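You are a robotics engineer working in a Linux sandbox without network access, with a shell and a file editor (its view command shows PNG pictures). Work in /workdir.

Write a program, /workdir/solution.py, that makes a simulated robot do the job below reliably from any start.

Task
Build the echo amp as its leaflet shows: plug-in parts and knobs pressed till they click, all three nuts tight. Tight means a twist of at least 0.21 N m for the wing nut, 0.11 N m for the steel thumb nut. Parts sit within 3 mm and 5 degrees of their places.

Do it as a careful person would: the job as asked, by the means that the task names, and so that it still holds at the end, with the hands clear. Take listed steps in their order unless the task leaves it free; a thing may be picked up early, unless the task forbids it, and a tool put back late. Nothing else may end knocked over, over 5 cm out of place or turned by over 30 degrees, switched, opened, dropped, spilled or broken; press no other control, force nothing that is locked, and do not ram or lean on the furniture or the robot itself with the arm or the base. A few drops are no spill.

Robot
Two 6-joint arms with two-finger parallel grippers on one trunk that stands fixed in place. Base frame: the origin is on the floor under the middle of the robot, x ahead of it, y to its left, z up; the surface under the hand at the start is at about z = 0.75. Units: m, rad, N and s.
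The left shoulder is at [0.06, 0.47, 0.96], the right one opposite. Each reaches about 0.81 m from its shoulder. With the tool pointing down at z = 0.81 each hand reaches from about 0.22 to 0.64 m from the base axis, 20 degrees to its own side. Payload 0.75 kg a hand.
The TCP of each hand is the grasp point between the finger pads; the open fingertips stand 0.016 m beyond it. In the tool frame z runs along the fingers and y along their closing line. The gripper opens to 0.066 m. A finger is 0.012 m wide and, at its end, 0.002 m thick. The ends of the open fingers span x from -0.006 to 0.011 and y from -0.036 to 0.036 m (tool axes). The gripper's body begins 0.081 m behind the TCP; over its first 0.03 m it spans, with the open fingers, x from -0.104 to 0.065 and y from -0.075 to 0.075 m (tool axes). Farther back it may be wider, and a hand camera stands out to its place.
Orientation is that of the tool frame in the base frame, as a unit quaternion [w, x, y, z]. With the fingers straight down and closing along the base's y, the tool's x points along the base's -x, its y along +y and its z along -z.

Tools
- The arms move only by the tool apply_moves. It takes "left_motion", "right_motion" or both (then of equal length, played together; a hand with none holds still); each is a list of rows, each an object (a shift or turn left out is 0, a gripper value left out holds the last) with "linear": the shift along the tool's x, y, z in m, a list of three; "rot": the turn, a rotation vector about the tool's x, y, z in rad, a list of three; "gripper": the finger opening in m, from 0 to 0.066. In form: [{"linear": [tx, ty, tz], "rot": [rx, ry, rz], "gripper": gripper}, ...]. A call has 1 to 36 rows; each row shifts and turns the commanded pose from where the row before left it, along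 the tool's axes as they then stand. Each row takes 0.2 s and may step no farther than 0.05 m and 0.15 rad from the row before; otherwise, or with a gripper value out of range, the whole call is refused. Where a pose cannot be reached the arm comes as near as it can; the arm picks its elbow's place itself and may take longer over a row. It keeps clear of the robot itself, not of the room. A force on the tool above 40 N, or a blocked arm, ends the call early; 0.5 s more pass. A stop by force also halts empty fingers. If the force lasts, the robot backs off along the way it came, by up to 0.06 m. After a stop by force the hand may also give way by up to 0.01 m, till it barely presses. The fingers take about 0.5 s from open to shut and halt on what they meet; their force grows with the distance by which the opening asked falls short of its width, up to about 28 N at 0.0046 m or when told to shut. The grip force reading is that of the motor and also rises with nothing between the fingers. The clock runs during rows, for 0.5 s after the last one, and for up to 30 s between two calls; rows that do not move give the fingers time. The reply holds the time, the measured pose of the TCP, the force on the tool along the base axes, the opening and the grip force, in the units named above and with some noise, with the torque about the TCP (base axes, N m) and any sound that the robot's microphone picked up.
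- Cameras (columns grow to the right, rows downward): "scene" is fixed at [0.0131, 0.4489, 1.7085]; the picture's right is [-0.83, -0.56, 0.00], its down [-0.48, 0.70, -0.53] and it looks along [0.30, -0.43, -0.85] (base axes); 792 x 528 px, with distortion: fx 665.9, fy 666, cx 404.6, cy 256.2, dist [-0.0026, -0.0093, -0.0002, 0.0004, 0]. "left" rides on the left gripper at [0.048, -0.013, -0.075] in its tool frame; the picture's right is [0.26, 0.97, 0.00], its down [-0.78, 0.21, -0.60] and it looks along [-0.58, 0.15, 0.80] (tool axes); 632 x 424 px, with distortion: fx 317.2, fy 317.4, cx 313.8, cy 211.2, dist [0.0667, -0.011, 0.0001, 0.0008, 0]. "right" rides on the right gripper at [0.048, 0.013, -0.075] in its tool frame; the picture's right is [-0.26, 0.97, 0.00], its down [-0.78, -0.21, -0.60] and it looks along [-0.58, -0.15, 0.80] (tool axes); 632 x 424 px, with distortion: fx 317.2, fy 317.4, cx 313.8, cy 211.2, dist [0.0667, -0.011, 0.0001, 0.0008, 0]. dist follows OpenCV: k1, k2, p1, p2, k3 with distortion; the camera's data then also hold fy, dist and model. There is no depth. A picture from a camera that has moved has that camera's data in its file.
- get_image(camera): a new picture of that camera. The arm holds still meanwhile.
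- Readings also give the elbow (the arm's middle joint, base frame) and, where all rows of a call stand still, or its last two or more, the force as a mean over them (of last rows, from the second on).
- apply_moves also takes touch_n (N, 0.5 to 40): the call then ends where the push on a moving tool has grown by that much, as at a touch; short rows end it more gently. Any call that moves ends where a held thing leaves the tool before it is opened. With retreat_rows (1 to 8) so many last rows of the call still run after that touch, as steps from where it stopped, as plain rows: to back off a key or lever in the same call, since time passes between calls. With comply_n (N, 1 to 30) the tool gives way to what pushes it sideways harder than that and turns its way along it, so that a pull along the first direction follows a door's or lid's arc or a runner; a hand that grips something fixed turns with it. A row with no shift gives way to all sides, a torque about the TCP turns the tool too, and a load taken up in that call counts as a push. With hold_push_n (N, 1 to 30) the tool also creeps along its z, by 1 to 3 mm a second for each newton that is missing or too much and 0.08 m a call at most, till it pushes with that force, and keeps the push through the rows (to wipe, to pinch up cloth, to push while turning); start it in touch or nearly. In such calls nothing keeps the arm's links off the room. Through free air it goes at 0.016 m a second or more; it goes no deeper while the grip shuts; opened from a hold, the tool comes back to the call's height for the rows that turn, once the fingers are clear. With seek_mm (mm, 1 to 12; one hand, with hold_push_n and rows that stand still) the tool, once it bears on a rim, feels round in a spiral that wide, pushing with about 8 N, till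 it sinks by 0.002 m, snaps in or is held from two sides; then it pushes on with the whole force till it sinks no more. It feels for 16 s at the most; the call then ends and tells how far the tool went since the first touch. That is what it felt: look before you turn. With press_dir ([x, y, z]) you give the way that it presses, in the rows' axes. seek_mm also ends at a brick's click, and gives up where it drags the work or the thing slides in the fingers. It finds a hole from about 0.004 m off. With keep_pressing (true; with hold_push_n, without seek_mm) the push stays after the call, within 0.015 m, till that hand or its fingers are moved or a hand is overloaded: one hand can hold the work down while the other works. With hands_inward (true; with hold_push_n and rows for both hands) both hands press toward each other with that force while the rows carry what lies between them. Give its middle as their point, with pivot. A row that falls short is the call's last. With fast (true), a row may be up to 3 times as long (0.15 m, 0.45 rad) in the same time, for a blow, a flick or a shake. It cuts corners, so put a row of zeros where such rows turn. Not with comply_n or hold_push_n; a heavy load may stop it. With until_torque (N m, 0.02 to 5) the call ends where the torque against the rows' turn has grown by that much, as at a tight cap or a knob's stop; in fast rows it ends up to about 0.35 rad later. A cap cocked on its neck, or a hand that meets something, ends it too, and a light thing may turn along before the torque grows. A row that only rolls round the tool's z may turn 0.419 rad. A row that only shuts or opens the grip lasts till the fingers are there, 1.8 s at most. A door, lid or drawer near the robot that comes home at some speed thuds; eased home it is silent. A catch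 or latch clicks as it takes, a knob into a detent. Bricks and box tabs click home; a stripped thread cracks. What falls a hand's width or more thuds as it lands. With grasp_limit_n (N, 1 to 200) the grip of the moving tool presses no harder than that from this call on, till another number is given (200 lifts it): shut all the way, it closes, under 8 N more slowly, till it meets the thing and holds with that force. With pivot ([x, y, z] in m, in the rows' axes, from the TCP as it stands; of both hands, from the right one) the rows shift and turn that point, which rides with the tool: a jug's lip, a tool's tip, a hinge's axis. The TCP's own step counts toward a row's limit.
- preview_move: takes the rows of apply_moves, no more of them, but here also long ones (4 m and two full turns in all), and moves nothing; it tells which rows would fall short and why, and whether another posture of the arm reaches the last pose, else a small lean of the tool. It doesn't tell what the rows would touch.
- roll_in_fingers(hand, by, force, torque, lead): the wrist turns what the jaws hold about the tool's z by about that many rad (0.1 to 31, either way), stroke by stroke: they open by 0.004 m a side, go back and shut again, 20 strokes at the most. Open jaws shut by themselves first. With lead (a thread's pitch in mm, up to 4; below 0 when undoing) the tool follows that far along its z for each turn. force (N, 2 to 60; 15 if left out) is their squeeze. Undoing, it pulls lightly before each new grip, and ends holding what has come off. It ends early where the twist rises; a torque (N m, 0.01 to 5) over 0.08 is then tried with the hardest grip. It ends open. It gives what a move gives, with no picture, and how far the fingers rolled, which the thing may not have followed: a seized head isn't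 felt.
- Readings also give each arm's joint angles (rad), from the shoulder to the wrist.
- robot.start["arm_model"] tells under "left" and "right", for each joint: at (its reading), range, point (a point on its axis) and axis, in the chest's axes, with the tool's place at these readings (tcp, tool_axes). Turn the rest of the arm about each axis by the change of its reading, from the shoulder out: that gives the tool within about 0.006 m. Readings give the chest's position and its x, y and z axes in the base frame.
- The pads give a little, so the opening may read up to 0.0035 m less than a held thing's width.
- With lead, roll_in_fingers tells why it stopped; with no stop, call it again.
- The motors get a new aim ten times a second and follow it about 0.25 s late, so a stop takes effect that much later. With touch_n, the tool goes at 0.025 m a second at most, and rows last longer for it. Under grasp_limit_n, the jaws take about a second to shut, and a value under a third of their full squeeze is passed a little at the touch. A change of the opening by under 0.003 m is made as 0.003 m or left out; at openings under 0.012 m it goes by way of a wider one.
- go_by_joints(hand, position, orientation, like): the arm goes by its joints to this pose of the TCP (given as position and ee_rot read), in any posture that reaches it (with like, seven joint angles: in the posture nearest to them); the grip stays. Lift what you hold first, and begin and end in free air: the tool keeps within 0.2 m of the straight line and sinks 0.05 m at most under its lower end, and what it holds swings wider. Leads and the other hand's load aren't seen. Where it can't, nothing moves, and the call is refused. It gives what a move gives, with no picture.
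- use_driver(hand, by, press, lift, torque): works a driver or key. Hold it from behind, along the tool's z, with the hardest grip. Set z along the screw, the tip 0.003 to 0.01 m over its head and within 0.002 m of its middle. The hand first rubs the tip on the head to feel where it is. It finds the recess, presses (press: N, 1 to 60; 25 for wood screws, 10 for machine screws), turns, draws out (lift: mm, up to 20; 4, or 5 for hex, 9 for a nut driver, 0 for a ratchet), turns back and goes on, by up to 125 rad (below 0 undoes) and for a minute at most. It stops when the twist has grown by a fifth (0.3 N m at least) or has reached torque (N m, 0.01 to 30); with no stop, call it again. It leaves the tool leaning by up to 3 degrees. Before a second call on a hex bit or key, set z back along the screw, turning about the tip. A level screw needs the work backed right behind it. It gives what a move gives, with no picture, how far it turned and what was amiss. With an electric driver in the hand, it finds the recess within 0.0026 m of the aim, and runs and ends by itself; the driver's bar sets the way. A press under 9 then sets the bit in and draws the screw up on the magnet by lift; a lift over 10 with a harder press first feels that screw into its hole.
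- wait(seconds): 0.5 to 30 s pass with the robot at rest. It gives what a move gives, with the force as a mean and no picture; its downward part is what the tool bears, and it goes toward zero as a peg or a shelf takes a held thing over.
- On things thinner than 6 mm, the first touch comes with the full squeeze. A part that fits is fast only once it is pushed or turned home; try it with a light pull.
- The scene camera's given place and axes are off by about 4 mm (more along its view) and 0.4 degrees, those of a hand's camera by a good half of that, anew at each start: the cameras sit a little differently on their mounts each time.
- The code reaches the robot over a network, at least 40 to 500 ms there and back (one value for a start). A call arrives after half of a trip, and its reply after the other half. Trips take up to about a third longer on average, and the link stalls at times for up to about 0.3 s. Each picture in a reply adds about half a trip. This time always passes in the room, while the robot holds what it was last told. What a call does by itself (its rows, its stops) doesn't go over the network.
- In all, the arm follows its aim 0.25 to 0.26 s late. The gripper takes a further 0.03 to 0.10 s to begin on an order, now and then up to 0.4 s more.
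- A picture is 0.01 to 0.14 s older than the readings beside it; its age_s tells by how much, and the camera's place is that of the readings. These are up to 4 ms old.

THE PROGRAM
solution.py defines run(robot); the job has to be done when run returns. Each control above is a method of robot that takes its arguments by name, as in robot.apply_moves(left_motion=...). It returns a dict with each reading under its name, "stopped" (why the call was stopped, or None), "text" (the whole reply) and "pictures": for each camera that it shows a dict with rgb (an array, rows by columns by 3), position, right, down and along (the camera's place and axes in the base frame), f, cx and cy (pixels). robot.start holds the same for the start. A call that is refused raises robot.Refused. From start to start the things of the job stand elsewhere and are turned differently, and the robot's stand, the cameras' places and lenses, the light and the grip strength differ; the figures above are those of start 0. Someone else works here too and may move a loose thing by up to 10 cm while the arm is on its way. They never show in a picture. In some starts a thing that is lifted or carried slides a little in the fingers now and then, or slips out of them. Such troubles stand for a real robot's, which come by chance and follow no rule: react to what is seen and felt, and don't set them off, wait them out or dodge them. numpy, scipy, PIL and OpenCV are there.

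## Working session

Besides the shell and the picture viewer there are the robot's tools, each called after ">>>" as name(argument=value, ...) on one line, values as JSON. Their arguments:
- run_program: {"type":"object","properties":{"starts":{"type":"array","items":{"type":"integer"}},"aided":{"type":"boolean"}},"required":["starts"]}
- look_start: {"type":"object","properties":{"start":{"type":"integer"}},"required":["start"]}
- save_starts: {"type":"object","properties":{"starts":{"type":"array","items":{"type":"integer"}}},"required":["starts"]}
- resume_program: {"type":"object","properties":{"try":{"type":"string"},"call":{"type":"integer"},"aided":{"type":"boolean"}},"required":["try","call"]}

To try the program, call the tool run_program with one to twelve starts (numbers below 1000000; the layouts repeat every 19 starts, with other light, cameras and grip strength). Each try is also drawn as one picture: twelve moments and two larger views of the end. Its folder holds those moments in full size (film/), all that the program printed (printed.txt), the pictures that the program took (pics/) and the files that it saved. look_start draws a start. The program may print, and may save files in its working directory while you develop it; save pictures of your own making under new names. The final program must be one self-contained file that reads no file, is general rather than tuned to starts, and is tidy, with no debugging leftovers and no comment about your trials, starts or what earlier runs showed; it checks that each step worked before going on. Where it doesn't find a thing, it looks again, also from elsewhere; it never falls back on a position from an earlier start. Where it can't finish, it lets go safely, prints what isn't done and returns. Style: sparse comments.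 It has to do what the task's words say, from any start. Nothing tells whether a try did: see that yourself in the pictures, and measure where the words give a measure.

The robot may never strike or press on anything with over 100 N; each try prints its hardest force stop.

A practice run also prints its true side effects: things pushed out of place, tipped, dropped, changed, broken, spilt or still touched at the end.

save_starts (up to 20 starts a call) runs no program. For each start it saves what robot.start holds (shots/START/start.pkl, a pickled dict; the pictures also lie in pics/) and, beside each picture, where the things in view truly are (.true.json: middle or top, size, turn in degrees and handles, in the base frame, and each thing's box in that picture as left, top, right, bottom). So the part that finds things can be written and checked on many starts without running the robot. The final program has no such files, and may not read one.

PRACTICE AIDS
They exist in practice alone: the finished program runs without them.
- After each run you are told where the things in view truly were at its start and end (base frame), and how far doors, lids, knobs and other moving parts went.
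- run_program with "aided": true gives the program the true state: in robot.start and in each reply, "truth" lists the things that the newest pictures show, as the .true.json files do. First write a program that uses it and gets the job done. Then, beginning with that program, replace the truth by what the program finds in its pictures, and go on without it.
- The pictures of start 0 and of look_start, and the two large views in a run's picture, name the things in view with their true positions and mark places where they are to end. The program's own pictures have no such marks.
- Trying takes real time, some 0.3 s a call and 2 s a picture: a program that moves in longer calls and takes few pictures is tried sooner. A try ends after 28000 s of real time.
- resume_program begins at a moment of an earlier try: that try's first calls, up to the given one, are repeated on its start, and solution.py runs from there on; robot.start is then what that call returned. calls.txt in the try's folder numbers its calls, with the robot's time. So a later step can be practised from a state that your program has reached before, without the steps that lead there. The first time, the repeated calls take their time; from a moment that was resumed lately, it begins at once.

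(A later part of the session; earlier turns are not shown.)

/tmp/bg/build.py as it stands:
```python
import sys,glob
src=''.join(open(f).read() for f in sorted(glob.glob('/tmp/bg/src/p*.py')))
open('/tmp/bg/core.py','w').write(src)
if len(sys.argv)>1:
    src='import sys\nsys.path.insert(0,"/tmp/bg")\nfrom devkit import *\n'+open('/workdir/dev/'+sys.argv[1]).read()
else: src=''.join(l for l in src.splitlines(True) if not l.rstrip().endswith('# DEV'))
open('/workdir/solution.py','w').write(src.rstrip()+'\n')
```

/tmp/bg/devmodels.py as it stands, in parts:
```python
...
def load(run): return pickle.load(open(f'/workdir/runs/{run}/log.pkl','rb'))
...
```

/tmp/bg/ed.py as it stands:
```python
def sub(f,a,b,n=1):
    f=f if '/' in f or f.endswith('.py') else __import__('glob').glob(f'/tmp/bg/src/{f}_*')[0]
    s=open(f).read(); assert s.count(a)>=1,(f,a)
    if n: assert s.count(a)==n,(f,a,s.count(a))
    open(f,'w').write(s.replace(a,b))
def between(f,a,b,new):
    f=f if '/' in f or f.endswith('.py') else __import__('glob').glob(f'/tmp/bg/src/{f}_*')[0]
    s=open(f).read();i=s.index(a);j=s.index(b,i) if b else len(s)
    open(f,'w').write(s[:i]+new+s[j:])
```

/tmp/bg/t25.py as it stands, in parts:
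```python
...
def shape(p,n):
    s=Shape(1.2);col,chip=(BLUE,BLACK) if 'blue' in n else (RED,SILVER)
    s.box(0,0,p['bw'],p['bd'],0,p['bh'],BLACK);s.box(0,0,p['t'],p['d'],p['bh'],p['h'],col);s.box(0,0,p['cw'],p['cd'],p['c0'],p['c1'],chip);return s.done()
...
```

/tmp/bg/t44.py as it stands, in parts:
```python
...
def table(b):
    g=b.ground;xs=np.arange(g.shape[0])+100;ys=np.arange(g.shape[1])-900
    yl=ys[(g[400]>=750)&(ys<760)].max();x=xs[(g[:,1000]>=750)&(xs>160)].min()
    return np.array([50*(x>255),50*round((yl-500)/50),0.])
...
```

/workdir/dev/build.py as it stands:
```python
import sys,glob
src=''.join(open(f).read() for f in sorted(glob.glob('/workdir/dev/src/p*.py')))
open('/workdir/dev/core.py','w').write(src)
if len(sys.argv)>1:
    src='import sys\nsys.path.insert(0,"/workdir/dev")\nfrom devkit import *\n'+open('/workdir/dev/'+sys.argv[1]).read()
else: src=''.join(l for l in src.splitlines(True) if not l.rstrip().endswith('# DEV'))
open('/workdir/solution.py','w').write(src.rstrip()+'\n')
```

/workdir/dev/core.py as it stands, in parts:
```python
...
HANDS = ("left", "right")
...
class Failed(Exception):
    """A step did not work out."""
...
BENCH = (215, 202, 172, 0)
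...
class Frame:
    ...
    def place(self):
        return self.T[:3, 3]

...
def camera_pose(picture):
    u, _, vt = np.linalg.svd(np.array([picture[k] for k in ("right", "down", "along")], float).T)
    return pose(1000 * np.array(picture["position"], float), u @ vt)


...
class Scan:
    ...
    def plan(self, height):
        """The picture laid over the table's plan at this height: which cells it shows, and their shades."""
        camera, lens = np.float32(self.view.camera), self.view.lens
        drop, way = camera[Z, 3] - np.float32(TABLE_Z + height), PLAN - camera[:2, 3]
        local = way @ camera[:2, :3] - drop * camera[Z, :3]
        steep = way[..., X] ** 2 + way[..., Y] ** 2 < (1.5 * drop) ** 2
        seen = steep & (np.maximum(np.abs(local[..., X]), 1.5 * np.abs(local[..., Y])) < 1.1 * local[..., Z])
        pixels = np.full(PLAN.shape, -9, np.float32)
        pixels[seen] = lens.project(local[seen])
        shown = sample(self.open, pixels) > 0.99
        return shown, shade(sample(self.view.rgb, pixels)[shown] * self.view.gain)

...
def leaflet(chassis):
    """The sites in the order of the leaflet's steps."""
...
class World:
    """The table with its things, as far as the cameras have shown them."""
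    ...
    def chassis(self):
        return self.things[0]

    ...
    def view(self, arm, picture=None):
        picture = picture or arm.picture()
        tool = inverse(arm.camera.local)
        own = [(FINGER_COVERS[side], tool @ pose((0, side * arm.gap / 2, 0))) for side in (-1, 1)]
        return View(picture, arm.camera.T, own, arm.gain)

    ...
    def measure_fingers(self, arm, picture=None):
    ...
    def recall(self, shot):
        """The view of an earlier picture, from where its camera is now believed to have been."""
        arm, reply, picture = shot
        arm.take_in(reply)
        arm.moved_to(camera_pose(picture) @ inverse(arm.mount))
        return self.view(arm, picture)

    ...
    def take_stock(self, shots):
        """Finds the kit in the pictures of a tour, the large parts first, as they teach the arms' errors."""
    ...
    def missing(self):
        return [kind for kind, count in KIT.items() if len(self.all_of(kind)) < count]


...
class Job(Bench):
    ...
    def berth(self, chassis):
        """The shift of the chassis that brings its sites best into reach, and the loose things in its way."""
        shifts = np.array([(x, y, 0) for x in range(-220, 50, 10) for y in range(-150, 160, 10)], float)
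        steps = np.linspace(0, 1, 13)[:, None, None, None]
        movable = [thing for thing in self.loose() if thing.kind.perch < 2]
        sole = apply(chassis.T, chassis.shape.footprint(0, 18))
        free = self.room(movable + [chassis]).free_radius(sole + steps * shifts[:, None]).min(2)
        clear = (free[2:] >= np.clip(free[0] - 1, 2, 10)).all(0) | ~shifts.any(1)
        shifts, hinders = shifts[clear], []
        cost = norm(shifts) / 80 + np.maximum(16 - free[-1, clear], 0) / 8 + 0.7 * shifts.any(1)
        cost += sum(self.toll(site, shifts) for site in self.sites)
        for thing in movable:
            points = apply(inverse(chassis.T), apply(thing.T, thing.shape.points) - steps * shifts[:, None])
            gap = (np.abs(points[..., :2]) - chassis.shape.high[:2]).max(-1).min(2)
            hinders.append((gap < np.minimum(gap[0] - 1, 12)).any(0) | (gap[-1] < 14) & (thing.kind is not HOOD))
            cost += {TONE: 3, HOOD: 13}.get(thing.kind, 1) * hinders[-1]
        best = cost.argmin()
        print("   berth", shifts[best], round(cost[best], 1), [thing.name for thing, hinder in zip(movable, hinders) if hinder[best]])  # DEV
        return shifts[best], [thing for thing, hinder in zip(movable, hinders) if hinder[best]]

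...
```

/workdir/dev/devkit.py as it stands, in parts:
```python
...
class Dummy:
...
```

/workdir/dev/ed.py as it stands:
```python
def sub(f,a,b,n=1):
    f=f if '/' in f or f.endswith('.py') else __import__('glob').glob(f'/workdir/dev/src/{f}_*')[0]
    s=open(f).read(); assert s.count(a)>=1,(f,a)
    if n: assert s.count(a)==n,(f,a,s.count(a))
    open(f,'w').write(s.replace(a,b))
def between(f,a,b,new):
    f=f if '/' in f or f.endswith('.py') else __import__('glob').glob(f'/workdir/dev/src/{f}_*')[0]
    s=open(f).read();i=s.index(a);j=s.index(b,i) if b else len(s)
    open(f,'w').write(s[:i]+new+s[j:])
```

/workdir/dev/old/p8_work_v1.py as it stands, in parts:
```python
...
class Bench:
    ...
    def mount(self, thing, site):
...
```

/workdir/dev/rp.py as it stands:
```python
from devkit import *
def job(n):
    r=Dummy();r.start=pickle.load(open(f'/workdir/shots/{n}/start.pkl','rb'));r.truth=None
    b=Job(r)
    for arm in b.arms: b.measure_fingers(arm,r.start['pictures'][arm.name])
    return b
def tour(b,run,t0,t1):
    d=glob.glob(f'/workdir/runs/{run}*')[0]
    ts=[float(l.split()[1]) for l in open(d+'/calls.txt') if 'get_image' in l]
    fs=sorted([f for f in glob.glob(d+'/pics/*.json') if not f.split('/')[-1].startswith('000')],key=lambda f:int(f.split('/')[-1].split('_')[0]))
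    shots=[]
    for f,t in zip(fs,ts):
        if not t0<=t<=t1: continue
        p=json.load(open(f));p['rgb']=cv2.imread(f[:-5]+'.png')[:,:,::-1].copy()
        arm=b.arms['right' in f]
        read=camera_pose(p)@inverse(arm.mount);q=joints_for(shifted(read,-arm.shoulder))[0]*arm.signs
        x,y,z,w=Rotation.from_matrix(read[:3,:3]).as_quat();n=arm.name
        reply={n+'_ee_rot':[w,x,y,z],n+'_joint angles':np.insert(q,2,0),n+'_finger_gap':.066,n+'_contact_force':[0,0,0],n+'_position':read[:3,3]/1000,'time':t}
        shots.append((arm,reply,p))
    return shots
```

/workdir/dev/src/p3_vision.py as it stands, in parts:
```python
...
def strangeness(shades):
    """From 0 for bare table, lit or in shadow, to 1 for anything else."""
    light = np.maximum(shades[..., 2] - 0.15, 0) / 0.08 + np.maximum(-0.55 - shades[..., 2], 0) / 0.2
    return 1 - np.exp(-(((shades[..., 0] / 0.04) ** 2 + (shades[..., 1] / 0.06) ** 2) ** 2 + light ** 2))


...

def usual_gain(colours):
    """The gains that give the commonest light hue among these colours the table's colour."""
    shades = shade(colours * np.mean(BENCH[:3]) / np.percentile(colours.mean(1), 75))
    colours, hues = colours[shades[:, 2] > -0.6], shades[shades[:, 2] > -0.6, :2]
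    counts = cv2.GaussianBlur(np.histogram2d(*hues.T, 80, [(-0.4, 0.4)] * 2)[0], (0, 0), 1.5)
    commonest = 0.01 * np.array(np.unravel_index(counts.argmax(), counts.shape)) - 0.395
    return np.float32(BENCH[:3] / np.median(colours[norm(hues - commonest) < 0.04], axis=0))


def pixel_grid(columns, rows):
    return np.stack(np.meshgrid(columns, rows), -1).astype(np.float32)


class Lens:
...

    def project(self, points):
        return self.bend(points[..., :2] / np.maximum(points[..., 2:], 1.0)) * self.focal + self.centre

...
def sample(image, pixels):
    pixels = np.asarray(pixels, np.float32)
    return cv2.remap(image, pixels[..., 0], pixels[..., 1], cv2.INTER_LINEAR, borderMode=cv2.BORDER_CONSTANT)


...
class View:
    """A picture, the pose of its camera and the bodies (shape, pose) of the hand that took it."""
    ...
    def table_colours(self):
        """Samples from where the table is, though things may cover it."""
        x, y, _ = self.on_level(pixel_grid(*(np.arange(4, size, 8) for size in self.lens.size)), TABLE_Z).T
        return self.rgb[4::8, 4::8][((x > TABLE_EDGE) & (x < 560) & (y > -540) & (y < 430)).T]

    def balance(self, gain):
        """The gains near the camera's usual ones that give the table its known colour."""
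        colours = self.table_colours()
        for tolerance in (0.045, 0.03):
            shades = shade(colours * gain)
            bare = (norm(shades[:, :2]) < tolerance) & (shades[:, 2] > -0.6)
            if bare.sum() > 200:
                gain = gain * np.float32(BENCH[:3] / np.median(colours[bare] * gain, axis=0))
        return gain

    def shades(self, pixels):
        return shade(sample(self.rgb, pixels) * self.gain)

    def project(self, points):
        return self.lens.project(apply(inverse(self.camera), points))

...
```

View /tmp/a.png

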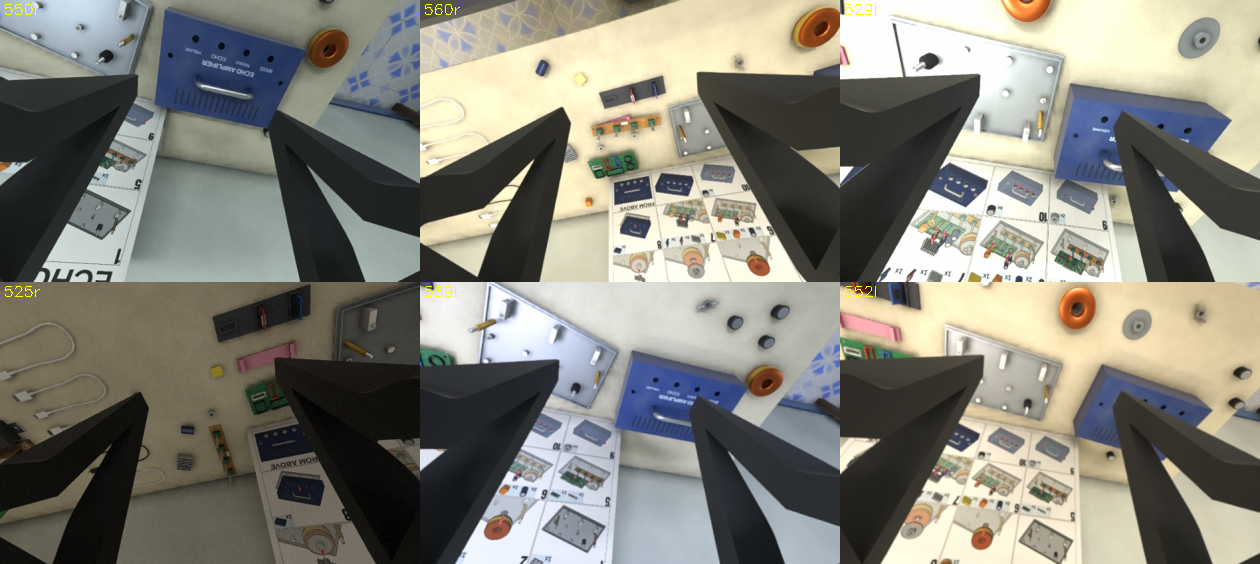

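```bash
cd /workdir/dev; ls ../runs/07[58]*/tour1.pkl | tr '\n' ' '; cat > t68.py <<'EOF'
from devkit import *
run,level=sys.argv[1],float(sys.argv[2])
start,log=pickle.load(open(f'/workdir/runs/{run}/tour1.pkl','rb'))
pics=[(k,p) for k,p in start['pictures'].items()]+[(e['hand'],e['pic']) for e in log]
for _,p in pics: p['rgb']=cv2.imdecode(p['rgb'],1)
for hand in HANDS if level else ():
    cs=[]
    for h,p in pics:
        if h==hand: v=View.__new__(View);v.lens,v.camera,v.rgb=Lens(p),camera_pose(p),p['rgb'];cs.append(v.table_colours())
    k=level/(BENCH[0]/usual_gain(np.vstack(cs))[0])
    for h,p in pics:
        if h==hand: p['rgb']=np.uint8(np.clip(p['rgb']*k+.5,0,255))
r=Dummy();r.start=start;r.truth=None;b=Job(r)
for arm in b.arms: b.measure_fingers(arm,start['pictures'][arm.name])
shots=[(b.arms[e['hand']=='right'],e['reply'],e['pic']) for e in log]
print(run,level,end=' ')
b.take_stock(shots);print()
print([a.gain for a in b.arms],'missing',[k.name for k in b.missing()],'clutter',int((b.ground[:400]>751).sum()/100),b.chassis.place.round(1))
b.sites=leaflet(b.chassis);b.berth(b.chassis)
cv2.imwrite(f'/tmp/g_{run}_{int(level)}.png',np.uint8(np.clip((b.ground-740)*4,0,255))[::-1,::-1][::3,::3])
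EOF
export OMP_NUM_THREADS=1; (python3 t68.py 075_start307 0 > /tmp/o1 2>&1 & python3 t68.py 075_start307 253 > /tmp/o2 2>&1; wait; cat /tmp/o1 /tmp/o2)
```

```text
../runs/075_start282/tour1.pkl ../runs/075_start288/tour1.pkl ../runs/075_start289/tour1.pkl ../runs/075_start292/tour1.pkl ../runs/075_start294/tour1.pkl ../runs/075_start295/tour1.pkl ../runs/075_start296/tour1.pkl ../runs/075_start297/tour1.pkl ../runs/075_start298/tour1.pkl ../runs/075_start299/tour1.pkl ../runs/075_start301/tour1.pkl ../runs/075_start307/tour1.pkl ../runs/078_start317/tour1.pkl ../runs/078_start318/tour1.pkl 075_start307 0.0 |hood 1.47* 0.32 0.20|main 1.29* 0.17 0.14|tone 1.21* 0.21 0.16|ring 1.39* 0.18 0.11|heat 1.48* 0.84 0.68|clam 1.62* 0.71 0.71|blue 1.08* 0.35 0.35|red  1.21* 0.28 0.26|rela 1.51* 0.40 0.25|capa 1.37* 1.27* 0.69 0.53|fuse 1.56*|knob 1.49* 1.40* 1.39* 1.38* 0.66 0.24|wing 1.12* 0.89 0.87|thum 1.33* 1.32* 0.70 0.67
[array([1.43, 1.43, 1.46], dtype=float32), array([1.09, 1.06, 1.03], dtype=float32)] missing [] clutter 219 [523.2   0.6 749.9]
   berth [-160.   10.    0.] 9.0 ['ring transformer', 'capacitor']
075_start307 253.0 |hood 1.54* 0.35 0.18|main 1.27* 0.17 0.14|tone 1.22* 0.16 0.14|ring 1.40* 0.18 0.09|heat 1.51* 0.78 0.63|clam 1.42* 0.74 0.69|blue 1.08* 0.36 0.34|red  1.20* 0.32 0.28|rela 1.45* 0.41 0.21|capa 1.38* 1.27* 0.68 0.59|fuse 1.54* 0.25|knob 1.48* 1.41* 1.40* 1.38* 0.76 0.64|wing 1.15* 0.85 0.79|thum 1.33* 1.25* 0.81 0.70
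[array([0.88, 0.88, 0.9 ], dtype=float32), array([0.86, 0.85, 0.82], dtype=float32)] missing [] clutter 198 [522.6   1.4 750. ]
   berth [-70.  10.   0.] 54.3 ['ring transformer', 'capacitor']
```

```bash
cd /workdir/dev; grep -n "\.gain\|\.rgb" src/* | cut -c1-170; cat > _p.py <<'EOF'
from ed import *
sub('p3','''        return shade(sample(self.rgb, pixels) * self.gain)
''','''        return self.shade(sample(self.rgb, pixels))

    def shade(self, raw):
        """The shades of pixel values. Where red or green alone is burnt out, it counts as bright enough for bare table."""
        colours = raw * self.gain
        burnt = (raw > 248) & (raw[..., 2:] < 240)
        return shade(np.maximum(colours, burnt * colours[..., 2:] * np.float32(BENCH[:3]) / BENCH[2]))
''')
sub('p7','shade(sample(self.view.rgb, pixels)[shown] * self.view.gain)','self.view.shade(sample(self.view.rgb, pixels)[shown])')
EOF
cp /tmp/g_075_start307_253.png /tmp/g_old.png; python3 _p.py; python3 build.py; export OMP_NUM_THREADS=1; (python3 t68.py 075_start307 253 > /tmp/o1 2>&1 & python3 t68.py 075_start307 268 > /tmp/o2 2>&1; wait; cat /tmp/o1 /tmp/o2); python3 -c "
import cv2,numpy as np
cv2.imwrite('/tmp/a.png',np.vstack([np.hstack([cv2.imread(f'/tmp/{f}.png') for f in r]) for r in (('g_075_start307_0','g_old'),('g_075_start307_253','g_075_start307_268'))]))"
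```

```text
src/p3_vision.py:90:        self.rgb = np.ascontiguousarray(picture["rgb"], np.uint8)
src/p3_vision.py:91:        self.gain = self.balance(gain)
src/p3_vision.py:95:        return [cv2.Scharr(self.rgb, cv2.CV_16S, dx, 1 - dx) for dx in (1, 0)]
src/p3_vision.py:100:        return self.rgb[4::8, 4::8][((x > TABLE_EDGE) & (x < 560) & (y > -540) & (y < 430)).T]
src/p3_vision.py:113:        return shade(sample(self.rgb, pixels) * self.gain)
src/p3_vision.py:189:        slope *= self.gain / 32
src/p5_arm.py:63:        self.read, self.q, self.lead, self.offset, self.gain = None, None, np.zeros(6), np.zeros(6), np.ones(3, np.float32)
src/p7_find.py:41:        return shown, shade(sample(self.view.rgb, pixels)[shown] * self.view.gain)
src/p8_world.py:140:        return View(picture, arm.camera.T, own, arm.gain)
src/p8_world.py:361:            arm.gain = usual_gain(np.vstack([self.recall(shot).table_colours() for shot in shots if shot[0] is arm]))
075_start307 253.0 |hood 1.54* 0.30 0.22|main 1.27* 0.19 0.14|tone 1.22* 0.21 0.16|ring 1.39* 0.19 0.11|heat 1.51* 0.77 0.66|clam 1.54* 0.73 0.69|blue 1.08* 0.36 0.34|red  1.20* 0.30 0.28|rela 1.45* 0.41 0.25|capa 1.38* 1.27* 0.69 0.53|fuse 1.54*|knob 1.49* 1.42* 1.39* 1.39* 0.67 0.62|wing 1.15* 0.87 0.83|thum 1.32* 1.29* 0.76 0.65
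[array([0.88, 0.88, 0.9 ], dtype=float32), array([0.86, 0.85, 0.82], dtype=float32)] missing [] clutter 217 [523.2   0.7 749.9]
   berth [-160.   10.    0.] 9.0 ['ring transformer', 'capacitor']
075_start307 268.0 |hood 1.54* 0.34 0.24|main 1.28* 0.17 0.13|tone 1.22* 0.20 0.16|ring 1.40* 0.18 0.04|heat 1.39* 0.78 0.73|clam 1.46* 0.72 0.67|blue 1.09* 0.57 0.36|red  1.21* 0.30 0.26|rela 1.38* 0.34 0.09|capa 1.37* 1.27* 0.70 0.39|fuse 1.54*|knob 1.47* 1.38* 1.38* 1.38* 0.73 0.63|wing 1.17* 0.75 0.68|thum 1.24* 1.22* 0.68 0.58
[array([0.88, 0.88, 0.91], dtype=float32), array([0.84, 0.81, 0.79], dtype=float32)] missing [] clutter 106 [523.1   0.5 749.8]
   berth [-140.  110.    0.] 54.4 ['hood', 'ring transformer', 'knob']
```

View /tmp/a.png

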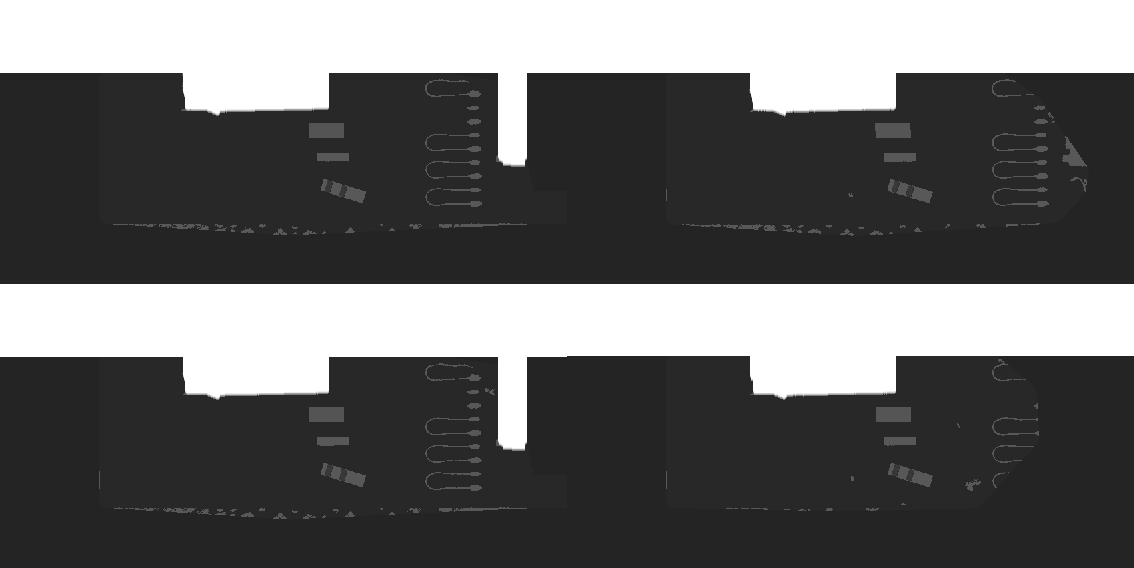

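```bash
cd /workdir/dev; cat > _p.py <<'EOF'
from ed import *
between('p3','        return self.shade(sample(self.rgb, pixels))','    def project(self, points):\n        return self.lens.project(apply','''        return shade(balanced(sample(self.rgb, pixels), self.gain))

''')
sub('p3','''def usual_gain(colours):''','''def balanced(raw, gain):
    """Colours under these gains. Where red or green alone is burnt out, it counts as bright enough for bare table."""
    colours = raw * gain
    burnt = (raw > 248) & (raw[..., 2:] < 240)
    return np.maximum(colours, burnt * colours[..., 2:] * np.float32(BENCH[:3]) / BENCH[2])


def usual_gain(colours):''')
sub('p3','''        colours = self.table_colours()
        for tolerance in (0.045, 0.03):
            shades = shade(colours * gain)
''','''        raw = self.table_colours()
        for tolerance in (0.045, 0.03):
            colours = balanced(raw, gain)
            shades = shade(colours)
''')
sub('p3','np.median(colours[bare] * gain, axis=0))','np.median(colours[bare], axis=0))')
sub('p7','self.view.shade(sample(self.view.rgb, pixels)[shown])','shade(balanced(sample(self.view.rgb, pixels)[shown], self.view.gain))')
sub('pA','''        return shifts[best], [thing''','''        if cost[best] > 50 and self.tours < 4:
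            raise Failed("no clear way shows along which to slide the chassis into reach")
        return shifts[best], [thing''')
EOF
python3 _p.py; python3 build.py; sed -i 's/^b.sites=leaflet(b.chassis);b.berth/b.tours=9;b.sites=leaflet(b.chassis);b.berth/' t68.py; export OMP_NUM_THREADS=1; (python3 t68.py 075_start307 0 > /tmp/o1 2>&1 & python3 t68.py 075_start307 268 > /tmp/o2 2>&1; wait; cat /tmp/o1 /tmp/o2); (python3 t68.py 075_start289 255 > /tmp/o1 2>&1 & python3 t68.py 075_start289 85 > /tmp/o2 2>&1; wait; cat /tmp/o1 /tmp/o2); grep -m1 berth ../runs/075_start289/log.txt; grep -n "shades(\|shade(" src/p9* src/p8*
```

```text
075_start307 0.0 |hood 1.47* 0.32 0.20|main 1.29* 0.17 0.14|tone 1.21* 0.21 0.16|ring 1.39* 0.18 0.11|heat 1.48* 0.84 0.68|clam 1.62* 0.71 0.71|blue 1.08* 0.35 0.35|red  1.21* 0.28 0.26|rela 1.51* 0.40 0.25|capa 1.37* 1.27* 0.69 0.53|fuse 1.56*|knob 1.49* 1.40* 1.39* 1.38* 0.66 0.24|wing 1.12* 0.89 0.87|thum 1.33* 1.32* 0.70 0.67
[array([1.43, 1.43, 1.46], dtype=float32), array([1.09, 1.06, 1.03], dtype=float32)] missing [] clutter 219 [523.2   0.6 749.9]
   berth [-160.   10.    0.] 9.0 ['ring transformer', 'capacitor']
075_start307 268.0 |hood 1.54* 0.34 0.18|main 1.28* 0.17 0.13|tone 1.21* 0.16 0.15|ring 1.38* 0.17 0.11|heat 1.45* 0.74 0.72|clam 1.53* 0.70 0.57|blue 1.08* 0.36 0.35|red  1.20* 0.30 0.27|rela 1.37* 0.28 0.28|capa 1.39* 1.27* 0.68 0.39|fuse 1.54* 0.23 0.21|knob 1.50* 1.47* 1.41* 1.40* 0.71 0.69|wing 1.17* 0.81 0.73|thum 1.31* 1.24* 0.82 0.69
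[array([0.88, 0.88, 0.91], dtype=float32), array([0.84, 0.81, 0.79], dtype=float32)] missing [] clutter 158 [523.1   0.5 749.8]
   berth [-140.  110.    0.] 54.4 ['hood', 'ring transformer', 'knob']
075_start289 255.0 |hood 1.47* 0.30 0.25|main 1.30* 0.15|tone 1.24* 0.17 0.14|ring 1.39* 0.16 0.10|heat 1.57* 0.80 0.69|clam 1.69* 0.70 0.50|blue 1.11* 0.44 0.39|red  1.09* 0.41 0.23|rela 1.25* 0.43 0.21|capa 1.35* 1.31* 0.89 0.72|fuse 1.24* 0.19 0.19|knob 1.52* 1.52* 1.51* 1.45* 0.84 0.68|wing 1.27* 0.86 0.82|thum 1.35* 1.30* 0.82 0.79
[array([0.89, 0.83, 0.82], dtype=float32), array([0.87, 0.8 , 0.79], dtype=float32)] missing [] clutter 244 [437.6 -27.6 750. ]
   berth [0. 0. 0.] 86.2 []
075_start289 85.0 |hood 1.47* 0.30 0.29|main 1.30* 0.16|tone 1.25* 0.15 0.13|ring 1.40* 0.14 0.10|heat 1.59* 0.88 0.68|clam 1.70* 0.73 0.57|blue 1.11* 0.45 0.39|red  1.08* 0.41 0.23|rela 1.43* 0.46 0.22|capa 1.35* 1.32* 0.88 0.75|fuse 1.34* 0.24 0.19|knob 1.54* 1.50* 1.50* 1.45* 0.86 0.67|wing 1.26* 0.88 0.82|thum 1.33* 1.27* 0.80 0.75
[array([2.53, 2.35, 2.32], dtype=float32), array([2.53, 2.35, 2.32], dtype=float32)] missing [] clutter 167 [437.5 -27.1 750.1]
   berth [-110.   30.    0.] 5.9 ['capacitor']
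   berth [-110.   30.    0.] 5.9 ['capacitor']
src/p9_bench.py:50:        marked, plain = (view.shades(view.project(apply(T, points))[None])[0].mean(0) for points in thing.kind.badge)
src/p9_bench.py:51:        silver = shade(SILVER) - shade(shape.colour)
```

```bash
cd /workdir/dev; cat > t69.py <<'EOF'
exec(open('t68.py').read().split("print(run,level")[0])
for arm in b.arms: arm.gain = usual_gain(np.vstack([b.recall(shot).table_colours() for shot in shots if shot[0] is arm]))
t=[]
for k in (1,2,3,15,16,17):
    v=b.recall(shots[k]);px=pixel_grid(np.arange(0,632,2.),np.arange(0,424,2.));s=v.shades(px)
    print(k,v.gain)
    t.append(np.vstack([v.rgb[::2,::2,::-1],np.uint8(255*np.dstack([1-np.exp(-(np.maximum(s[...,2]-.15,0)/.08)**2),strangeness(s),1-np.exp(-((s[...,0]/.04)**2+(s[...,1]/.06)**2)**2)]))]))
g=np.hstack([cv2.imread(f'/tmp/g_{run}_{l}.png') for l in (85,255)]);g=cv2.resize(g,(948,g.shape[0]*948//g.shape[1]))
cv2.imwrite('/tmp/a.png',np.vstack([np.hstack(t[:3]),np.hstack(t[3:]),g]))
EOF
python3 t69.py 075_start289 255
```

```text
1 [0.84 0.78 0.77]
2 [0.85 0.79 0.78]
3 [0.85 0.79 0.79]
15 [0.85 0.79 0.78]
16 [0.84 0.78 0.76]
17 [0.83 0.77 0.75]
```

View /tmp/a.png

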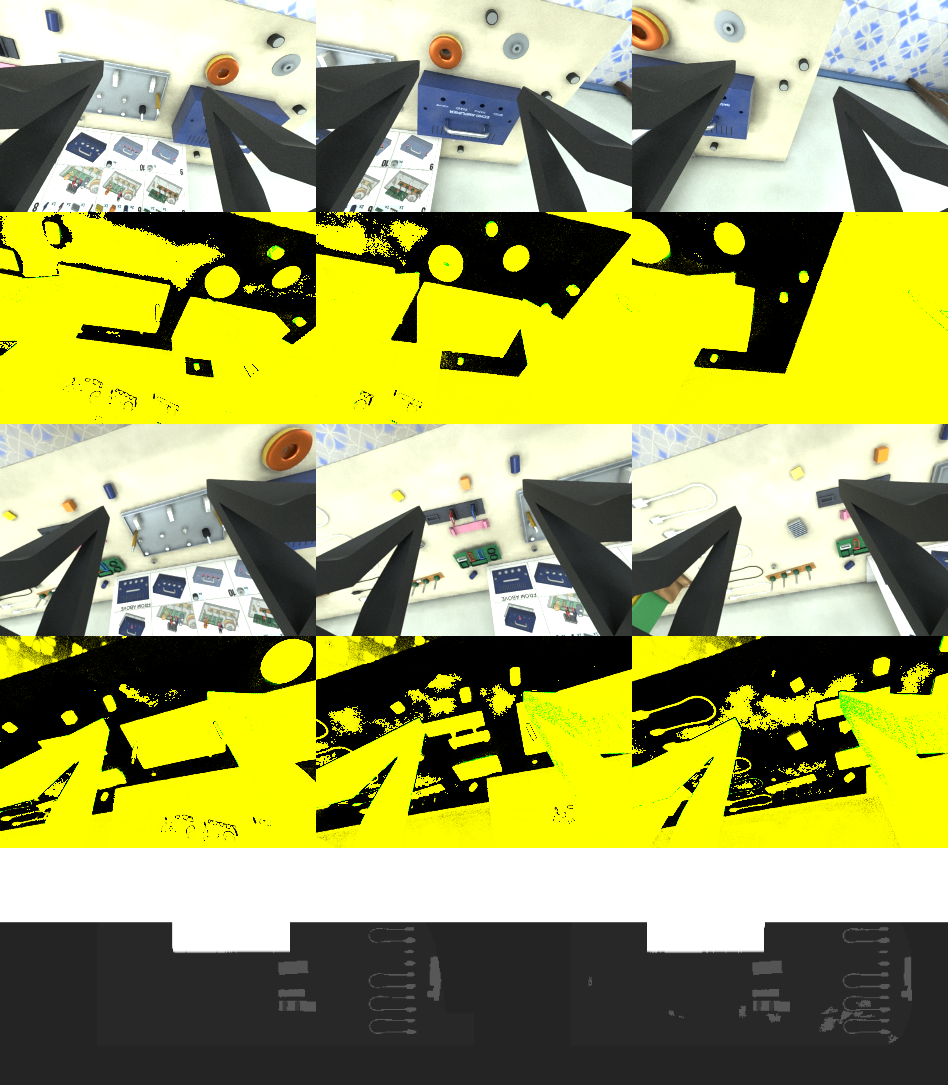

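```bash
cd /workdir/dev; cat > _p.py <<'EOF'
from ed import *
sub('p3','''    colours = raw * gain
    burnt = (raw > 248) & (raw[..., 2:] < 240)
''','''    colours, burnt = raw * gain, (raw > 250) & (raw[..., 2:] <= 250)
''')
sub('p3','Where red or green alone is burnt out, it counts as bright enough for bare table.','Where red or green is burnt out but blue is not, it counts as bright enough for bare table.')
EOF
python3 _p.py; python3 build.py; export OMP_NUM_THREADS=1; (python3 t68.py 075_start289 255 > /tmp/o1 2>&1 & python3 t68.py 075_start307 268 > /tmp/o2 2>&1; wait; cat /tmp/o1 /tmp/o2); cd ..; awk 'length>135' solution.py | wc -l; diff dev/fallback_080.py solution.py; python3 -c "import solution"
```

```text
075_start289 255.0 |hood 1.47* 0.28 0.25|main 1.30* 0.16|tone 1.24* 0.17 0.13|ring 1.40* 0.13 0.09|heat 1.59* 0.84 0.52|clam 1.70* 0.72 0.54|blue 1.10* 0.45 0.40|red  1.09* 0.40 0.26|rela 1.24* 0.43 0.22|capa 1.35* 1.31* 0.89 0.72|fuse 1.23* 0.20 0.19|knob 1.54* 1.51* 1.50* 1.48* 0.85 0.68|wing 1.30* 0.86 0.84|thum 1.36* 1.31* 0.79 0.77
[array([0.89, 0.83, 0.82], dtype=float32), array([0.87, 0.8 , 0.79], dtype=float32)] missing [] clutter 159 [437.5 -27.6 750.2]
   berth [-110.   30.    0.] 5.9 ['capacitor']
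075_start307 268.0 |hood 1.53* 0.34 0.19|main 1.28* 0.18 0.13|tone 1.21* 0.16 0.15|ring 1.38* 0.18 0.09|heat 1.56* 0.82 0.67|clam 1.61* 0.72 0.63|blue 1.08* 0.36 0.35|red  1.21* 0.30 0.25|rela 1.36* 0.34 0.29|capa 1.38* 1.26* 0.69 0.54|fuse 1.54* 0.23|knob 1.49* 1.46* 1.41* 1.40* 0.75 0.65|wing 1.17* 0.86 0.80|thum 1.31* 1.30* 0.68 0.51
[array([0.88, 0.88, 0.91], dtype=float32), array([0.84, 0.81, 0.79], dtype=float32)] missing [] clutter 178 [523.1   0.5 749.8]
   berth [-160.   10.    0.] 9.0 ['ring transformer', 'capacitor']
0
594a595,600
> def balanced(raw, gain):
>     """Colours under these gains. Where red or green is burnt out but blue is not, it counts as bright enough for bare table."""
>     colours, burnt = raw * gain, (raw > 250) & (raw[..., 2:] <= 250)
>     return np.maximum(colours, burnt * colours[..., 2:] * np.float32(BENCH[:3]) / BENCH[2])
> 
> 
597,598c603,604
<     colours = colours[shade(colours)[:, 2] > -0.6]
<     hues = shade(colours)[:, :2]
---
>     shades = shade(colours * np.mean(BENCH[:3]) / np.percentile(colours.mean(1), 75))
>     colours, hues = colours[shades[:, 2] > -0.6], shades[shades[:, 2] > -0.6, :2]
670c676
<         colours = self.table_colours()
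---
>         raw = self.table_colours()
672c678,679
<             shades = shade(colours * gain)
---
>             colours = balanced(raw, gain)
>             shades = shade(colours)
675c682
<                 gain = gain * np.float32(BENCH[:3] / np.median(colours[bare] * gain, axis=0))
---
>                 gain = gain * np.float32(BENCH[:3] / np.median(colours[bare], axis=0))
679c686
<         return shade(sample(self.rgb, pixels) * self.gain)
---
>         return shade(balanced(sample(self.rgb, pixels), self.gain))
1340c1347
<         return shown, shade(sample(self.view.rgb, pixels)[shown] * self.view.gain)
---
>         return shown, shade(balanced(sample(self.view.rgb, pixels)[shown], self.view.gain))
2504a2512,2513
>         if cost[best] > 50 and self.tours < 4:
>             raise Failed("no clear way shows along which to slide the chassis into reach")
```

```bash
cd /workdir/dev; grep -n "measure_fingers" src/*; cat > t70.py <<'EOF'
from rp import *
_f=World.fit
def fit(self,*a,**k):
    f=_f(self,*a,**k);print(f' {f.share:.2f}/{f.count}',end='');return f
World.fit=fit
for n in (346,525,566,560,529,500):
    for proper in (0,1):
        r=Dummy();r.start=pickle.load(open(f'/workdir/shots/{n}/start.pkl','rb'));b=Job(r);print(n,proper,end='')
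        for arm in b.arms:
            p=r.start['pictures'][arm.name]
            if proper: arm.gain=usual_gain(b.view(arm,p).table_colours())
            b.measure_fingers(arm,p);print(' ',(arm.camera.local[:3,3]-arm.mount[:3,3]).round(2),end=' |')
        print()
EOF
python3 t70.py
```

```text
src/p8_world.py:190:    def measure_fingers(self, arm, picture=None):
src/pA_job.py:144:            self.measure_fingers(arm, self.robot.start["pictures"][arm.name])
346 0 0.73/37 0.71/36  [ 1.64  0.83 -1.62] | 0.78/40 0.76/39  [ 2.98 -1.3  -0.06] |
346 1 0.73/37 0.71/36  [ 1.63  0.83 -1.62] | 0.78/40 0.76/39  [ 2.94 -1.3  -0.01] |
525 0 0.73/37 0.57/29  [-1.11 -0.89 -0.12] | 0.80/41 0.61/31  [ 1.28  0.46 -3.37] |
525 1 0.73/37 0.59/30  [-1.11 -0.9  -0.11] | 0.80/41 0.61/31  [ 1.28  0.46 -3.37] |
566 0 0.73/37 0.73/37  [-3.59  1.22 -1.19] | 0.80/41 0.61/31  [-0.89 -0.93  3.2 ] |
566 1 0.73/37 0.73/37  [-3.6   1.22 -1.19] | 0.80/41 0.61/31  [-0.89 -0.93  3.2 ] |
560 0 0.73/37 0.51/26  [ 0.09 -2.34  0.57] | 0.78/40 0.80/41  [ 0.05 -0.28 -4.13] |
560 1 0.73/37 0.51/26  [ 0.09 -2.34  0.58] | 0.78/40 0.80/41  [ 0.05 -0.28 -4.13] |
529 0 0.71/36 0.51/26  [-1.55 -1.02  2.4 ] | 0.80/41 0.65/33  [-2.65  0.72  4.85] |
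529 1 0.71/36 0.51/26  [-1.55 -1.02  2.4 ] | 0.80/41 0.65/33  [-2.65  0.72  4.85] |
500 0 0.76/39 0.75/38  [ 1.79 -1.2   0.59] | 0.76/39 0.59/30  [-2.62 -1.67 -0.47] |
500 1 0.76/39 0.75/38  [ 1.79 -1.2   0.59] | 0.76/39 0.59/30  [-2.62 -1.67 -0.47] |
```

```bash
cd /workdir; cp solution.py dev/fallback_081.py; grep -c "DEV" solution.py; free -m | head -2
```

```text
0
               total        used        free      shared  buff/cache   available
Mem:            3984         379        3265          13         618        3604
```

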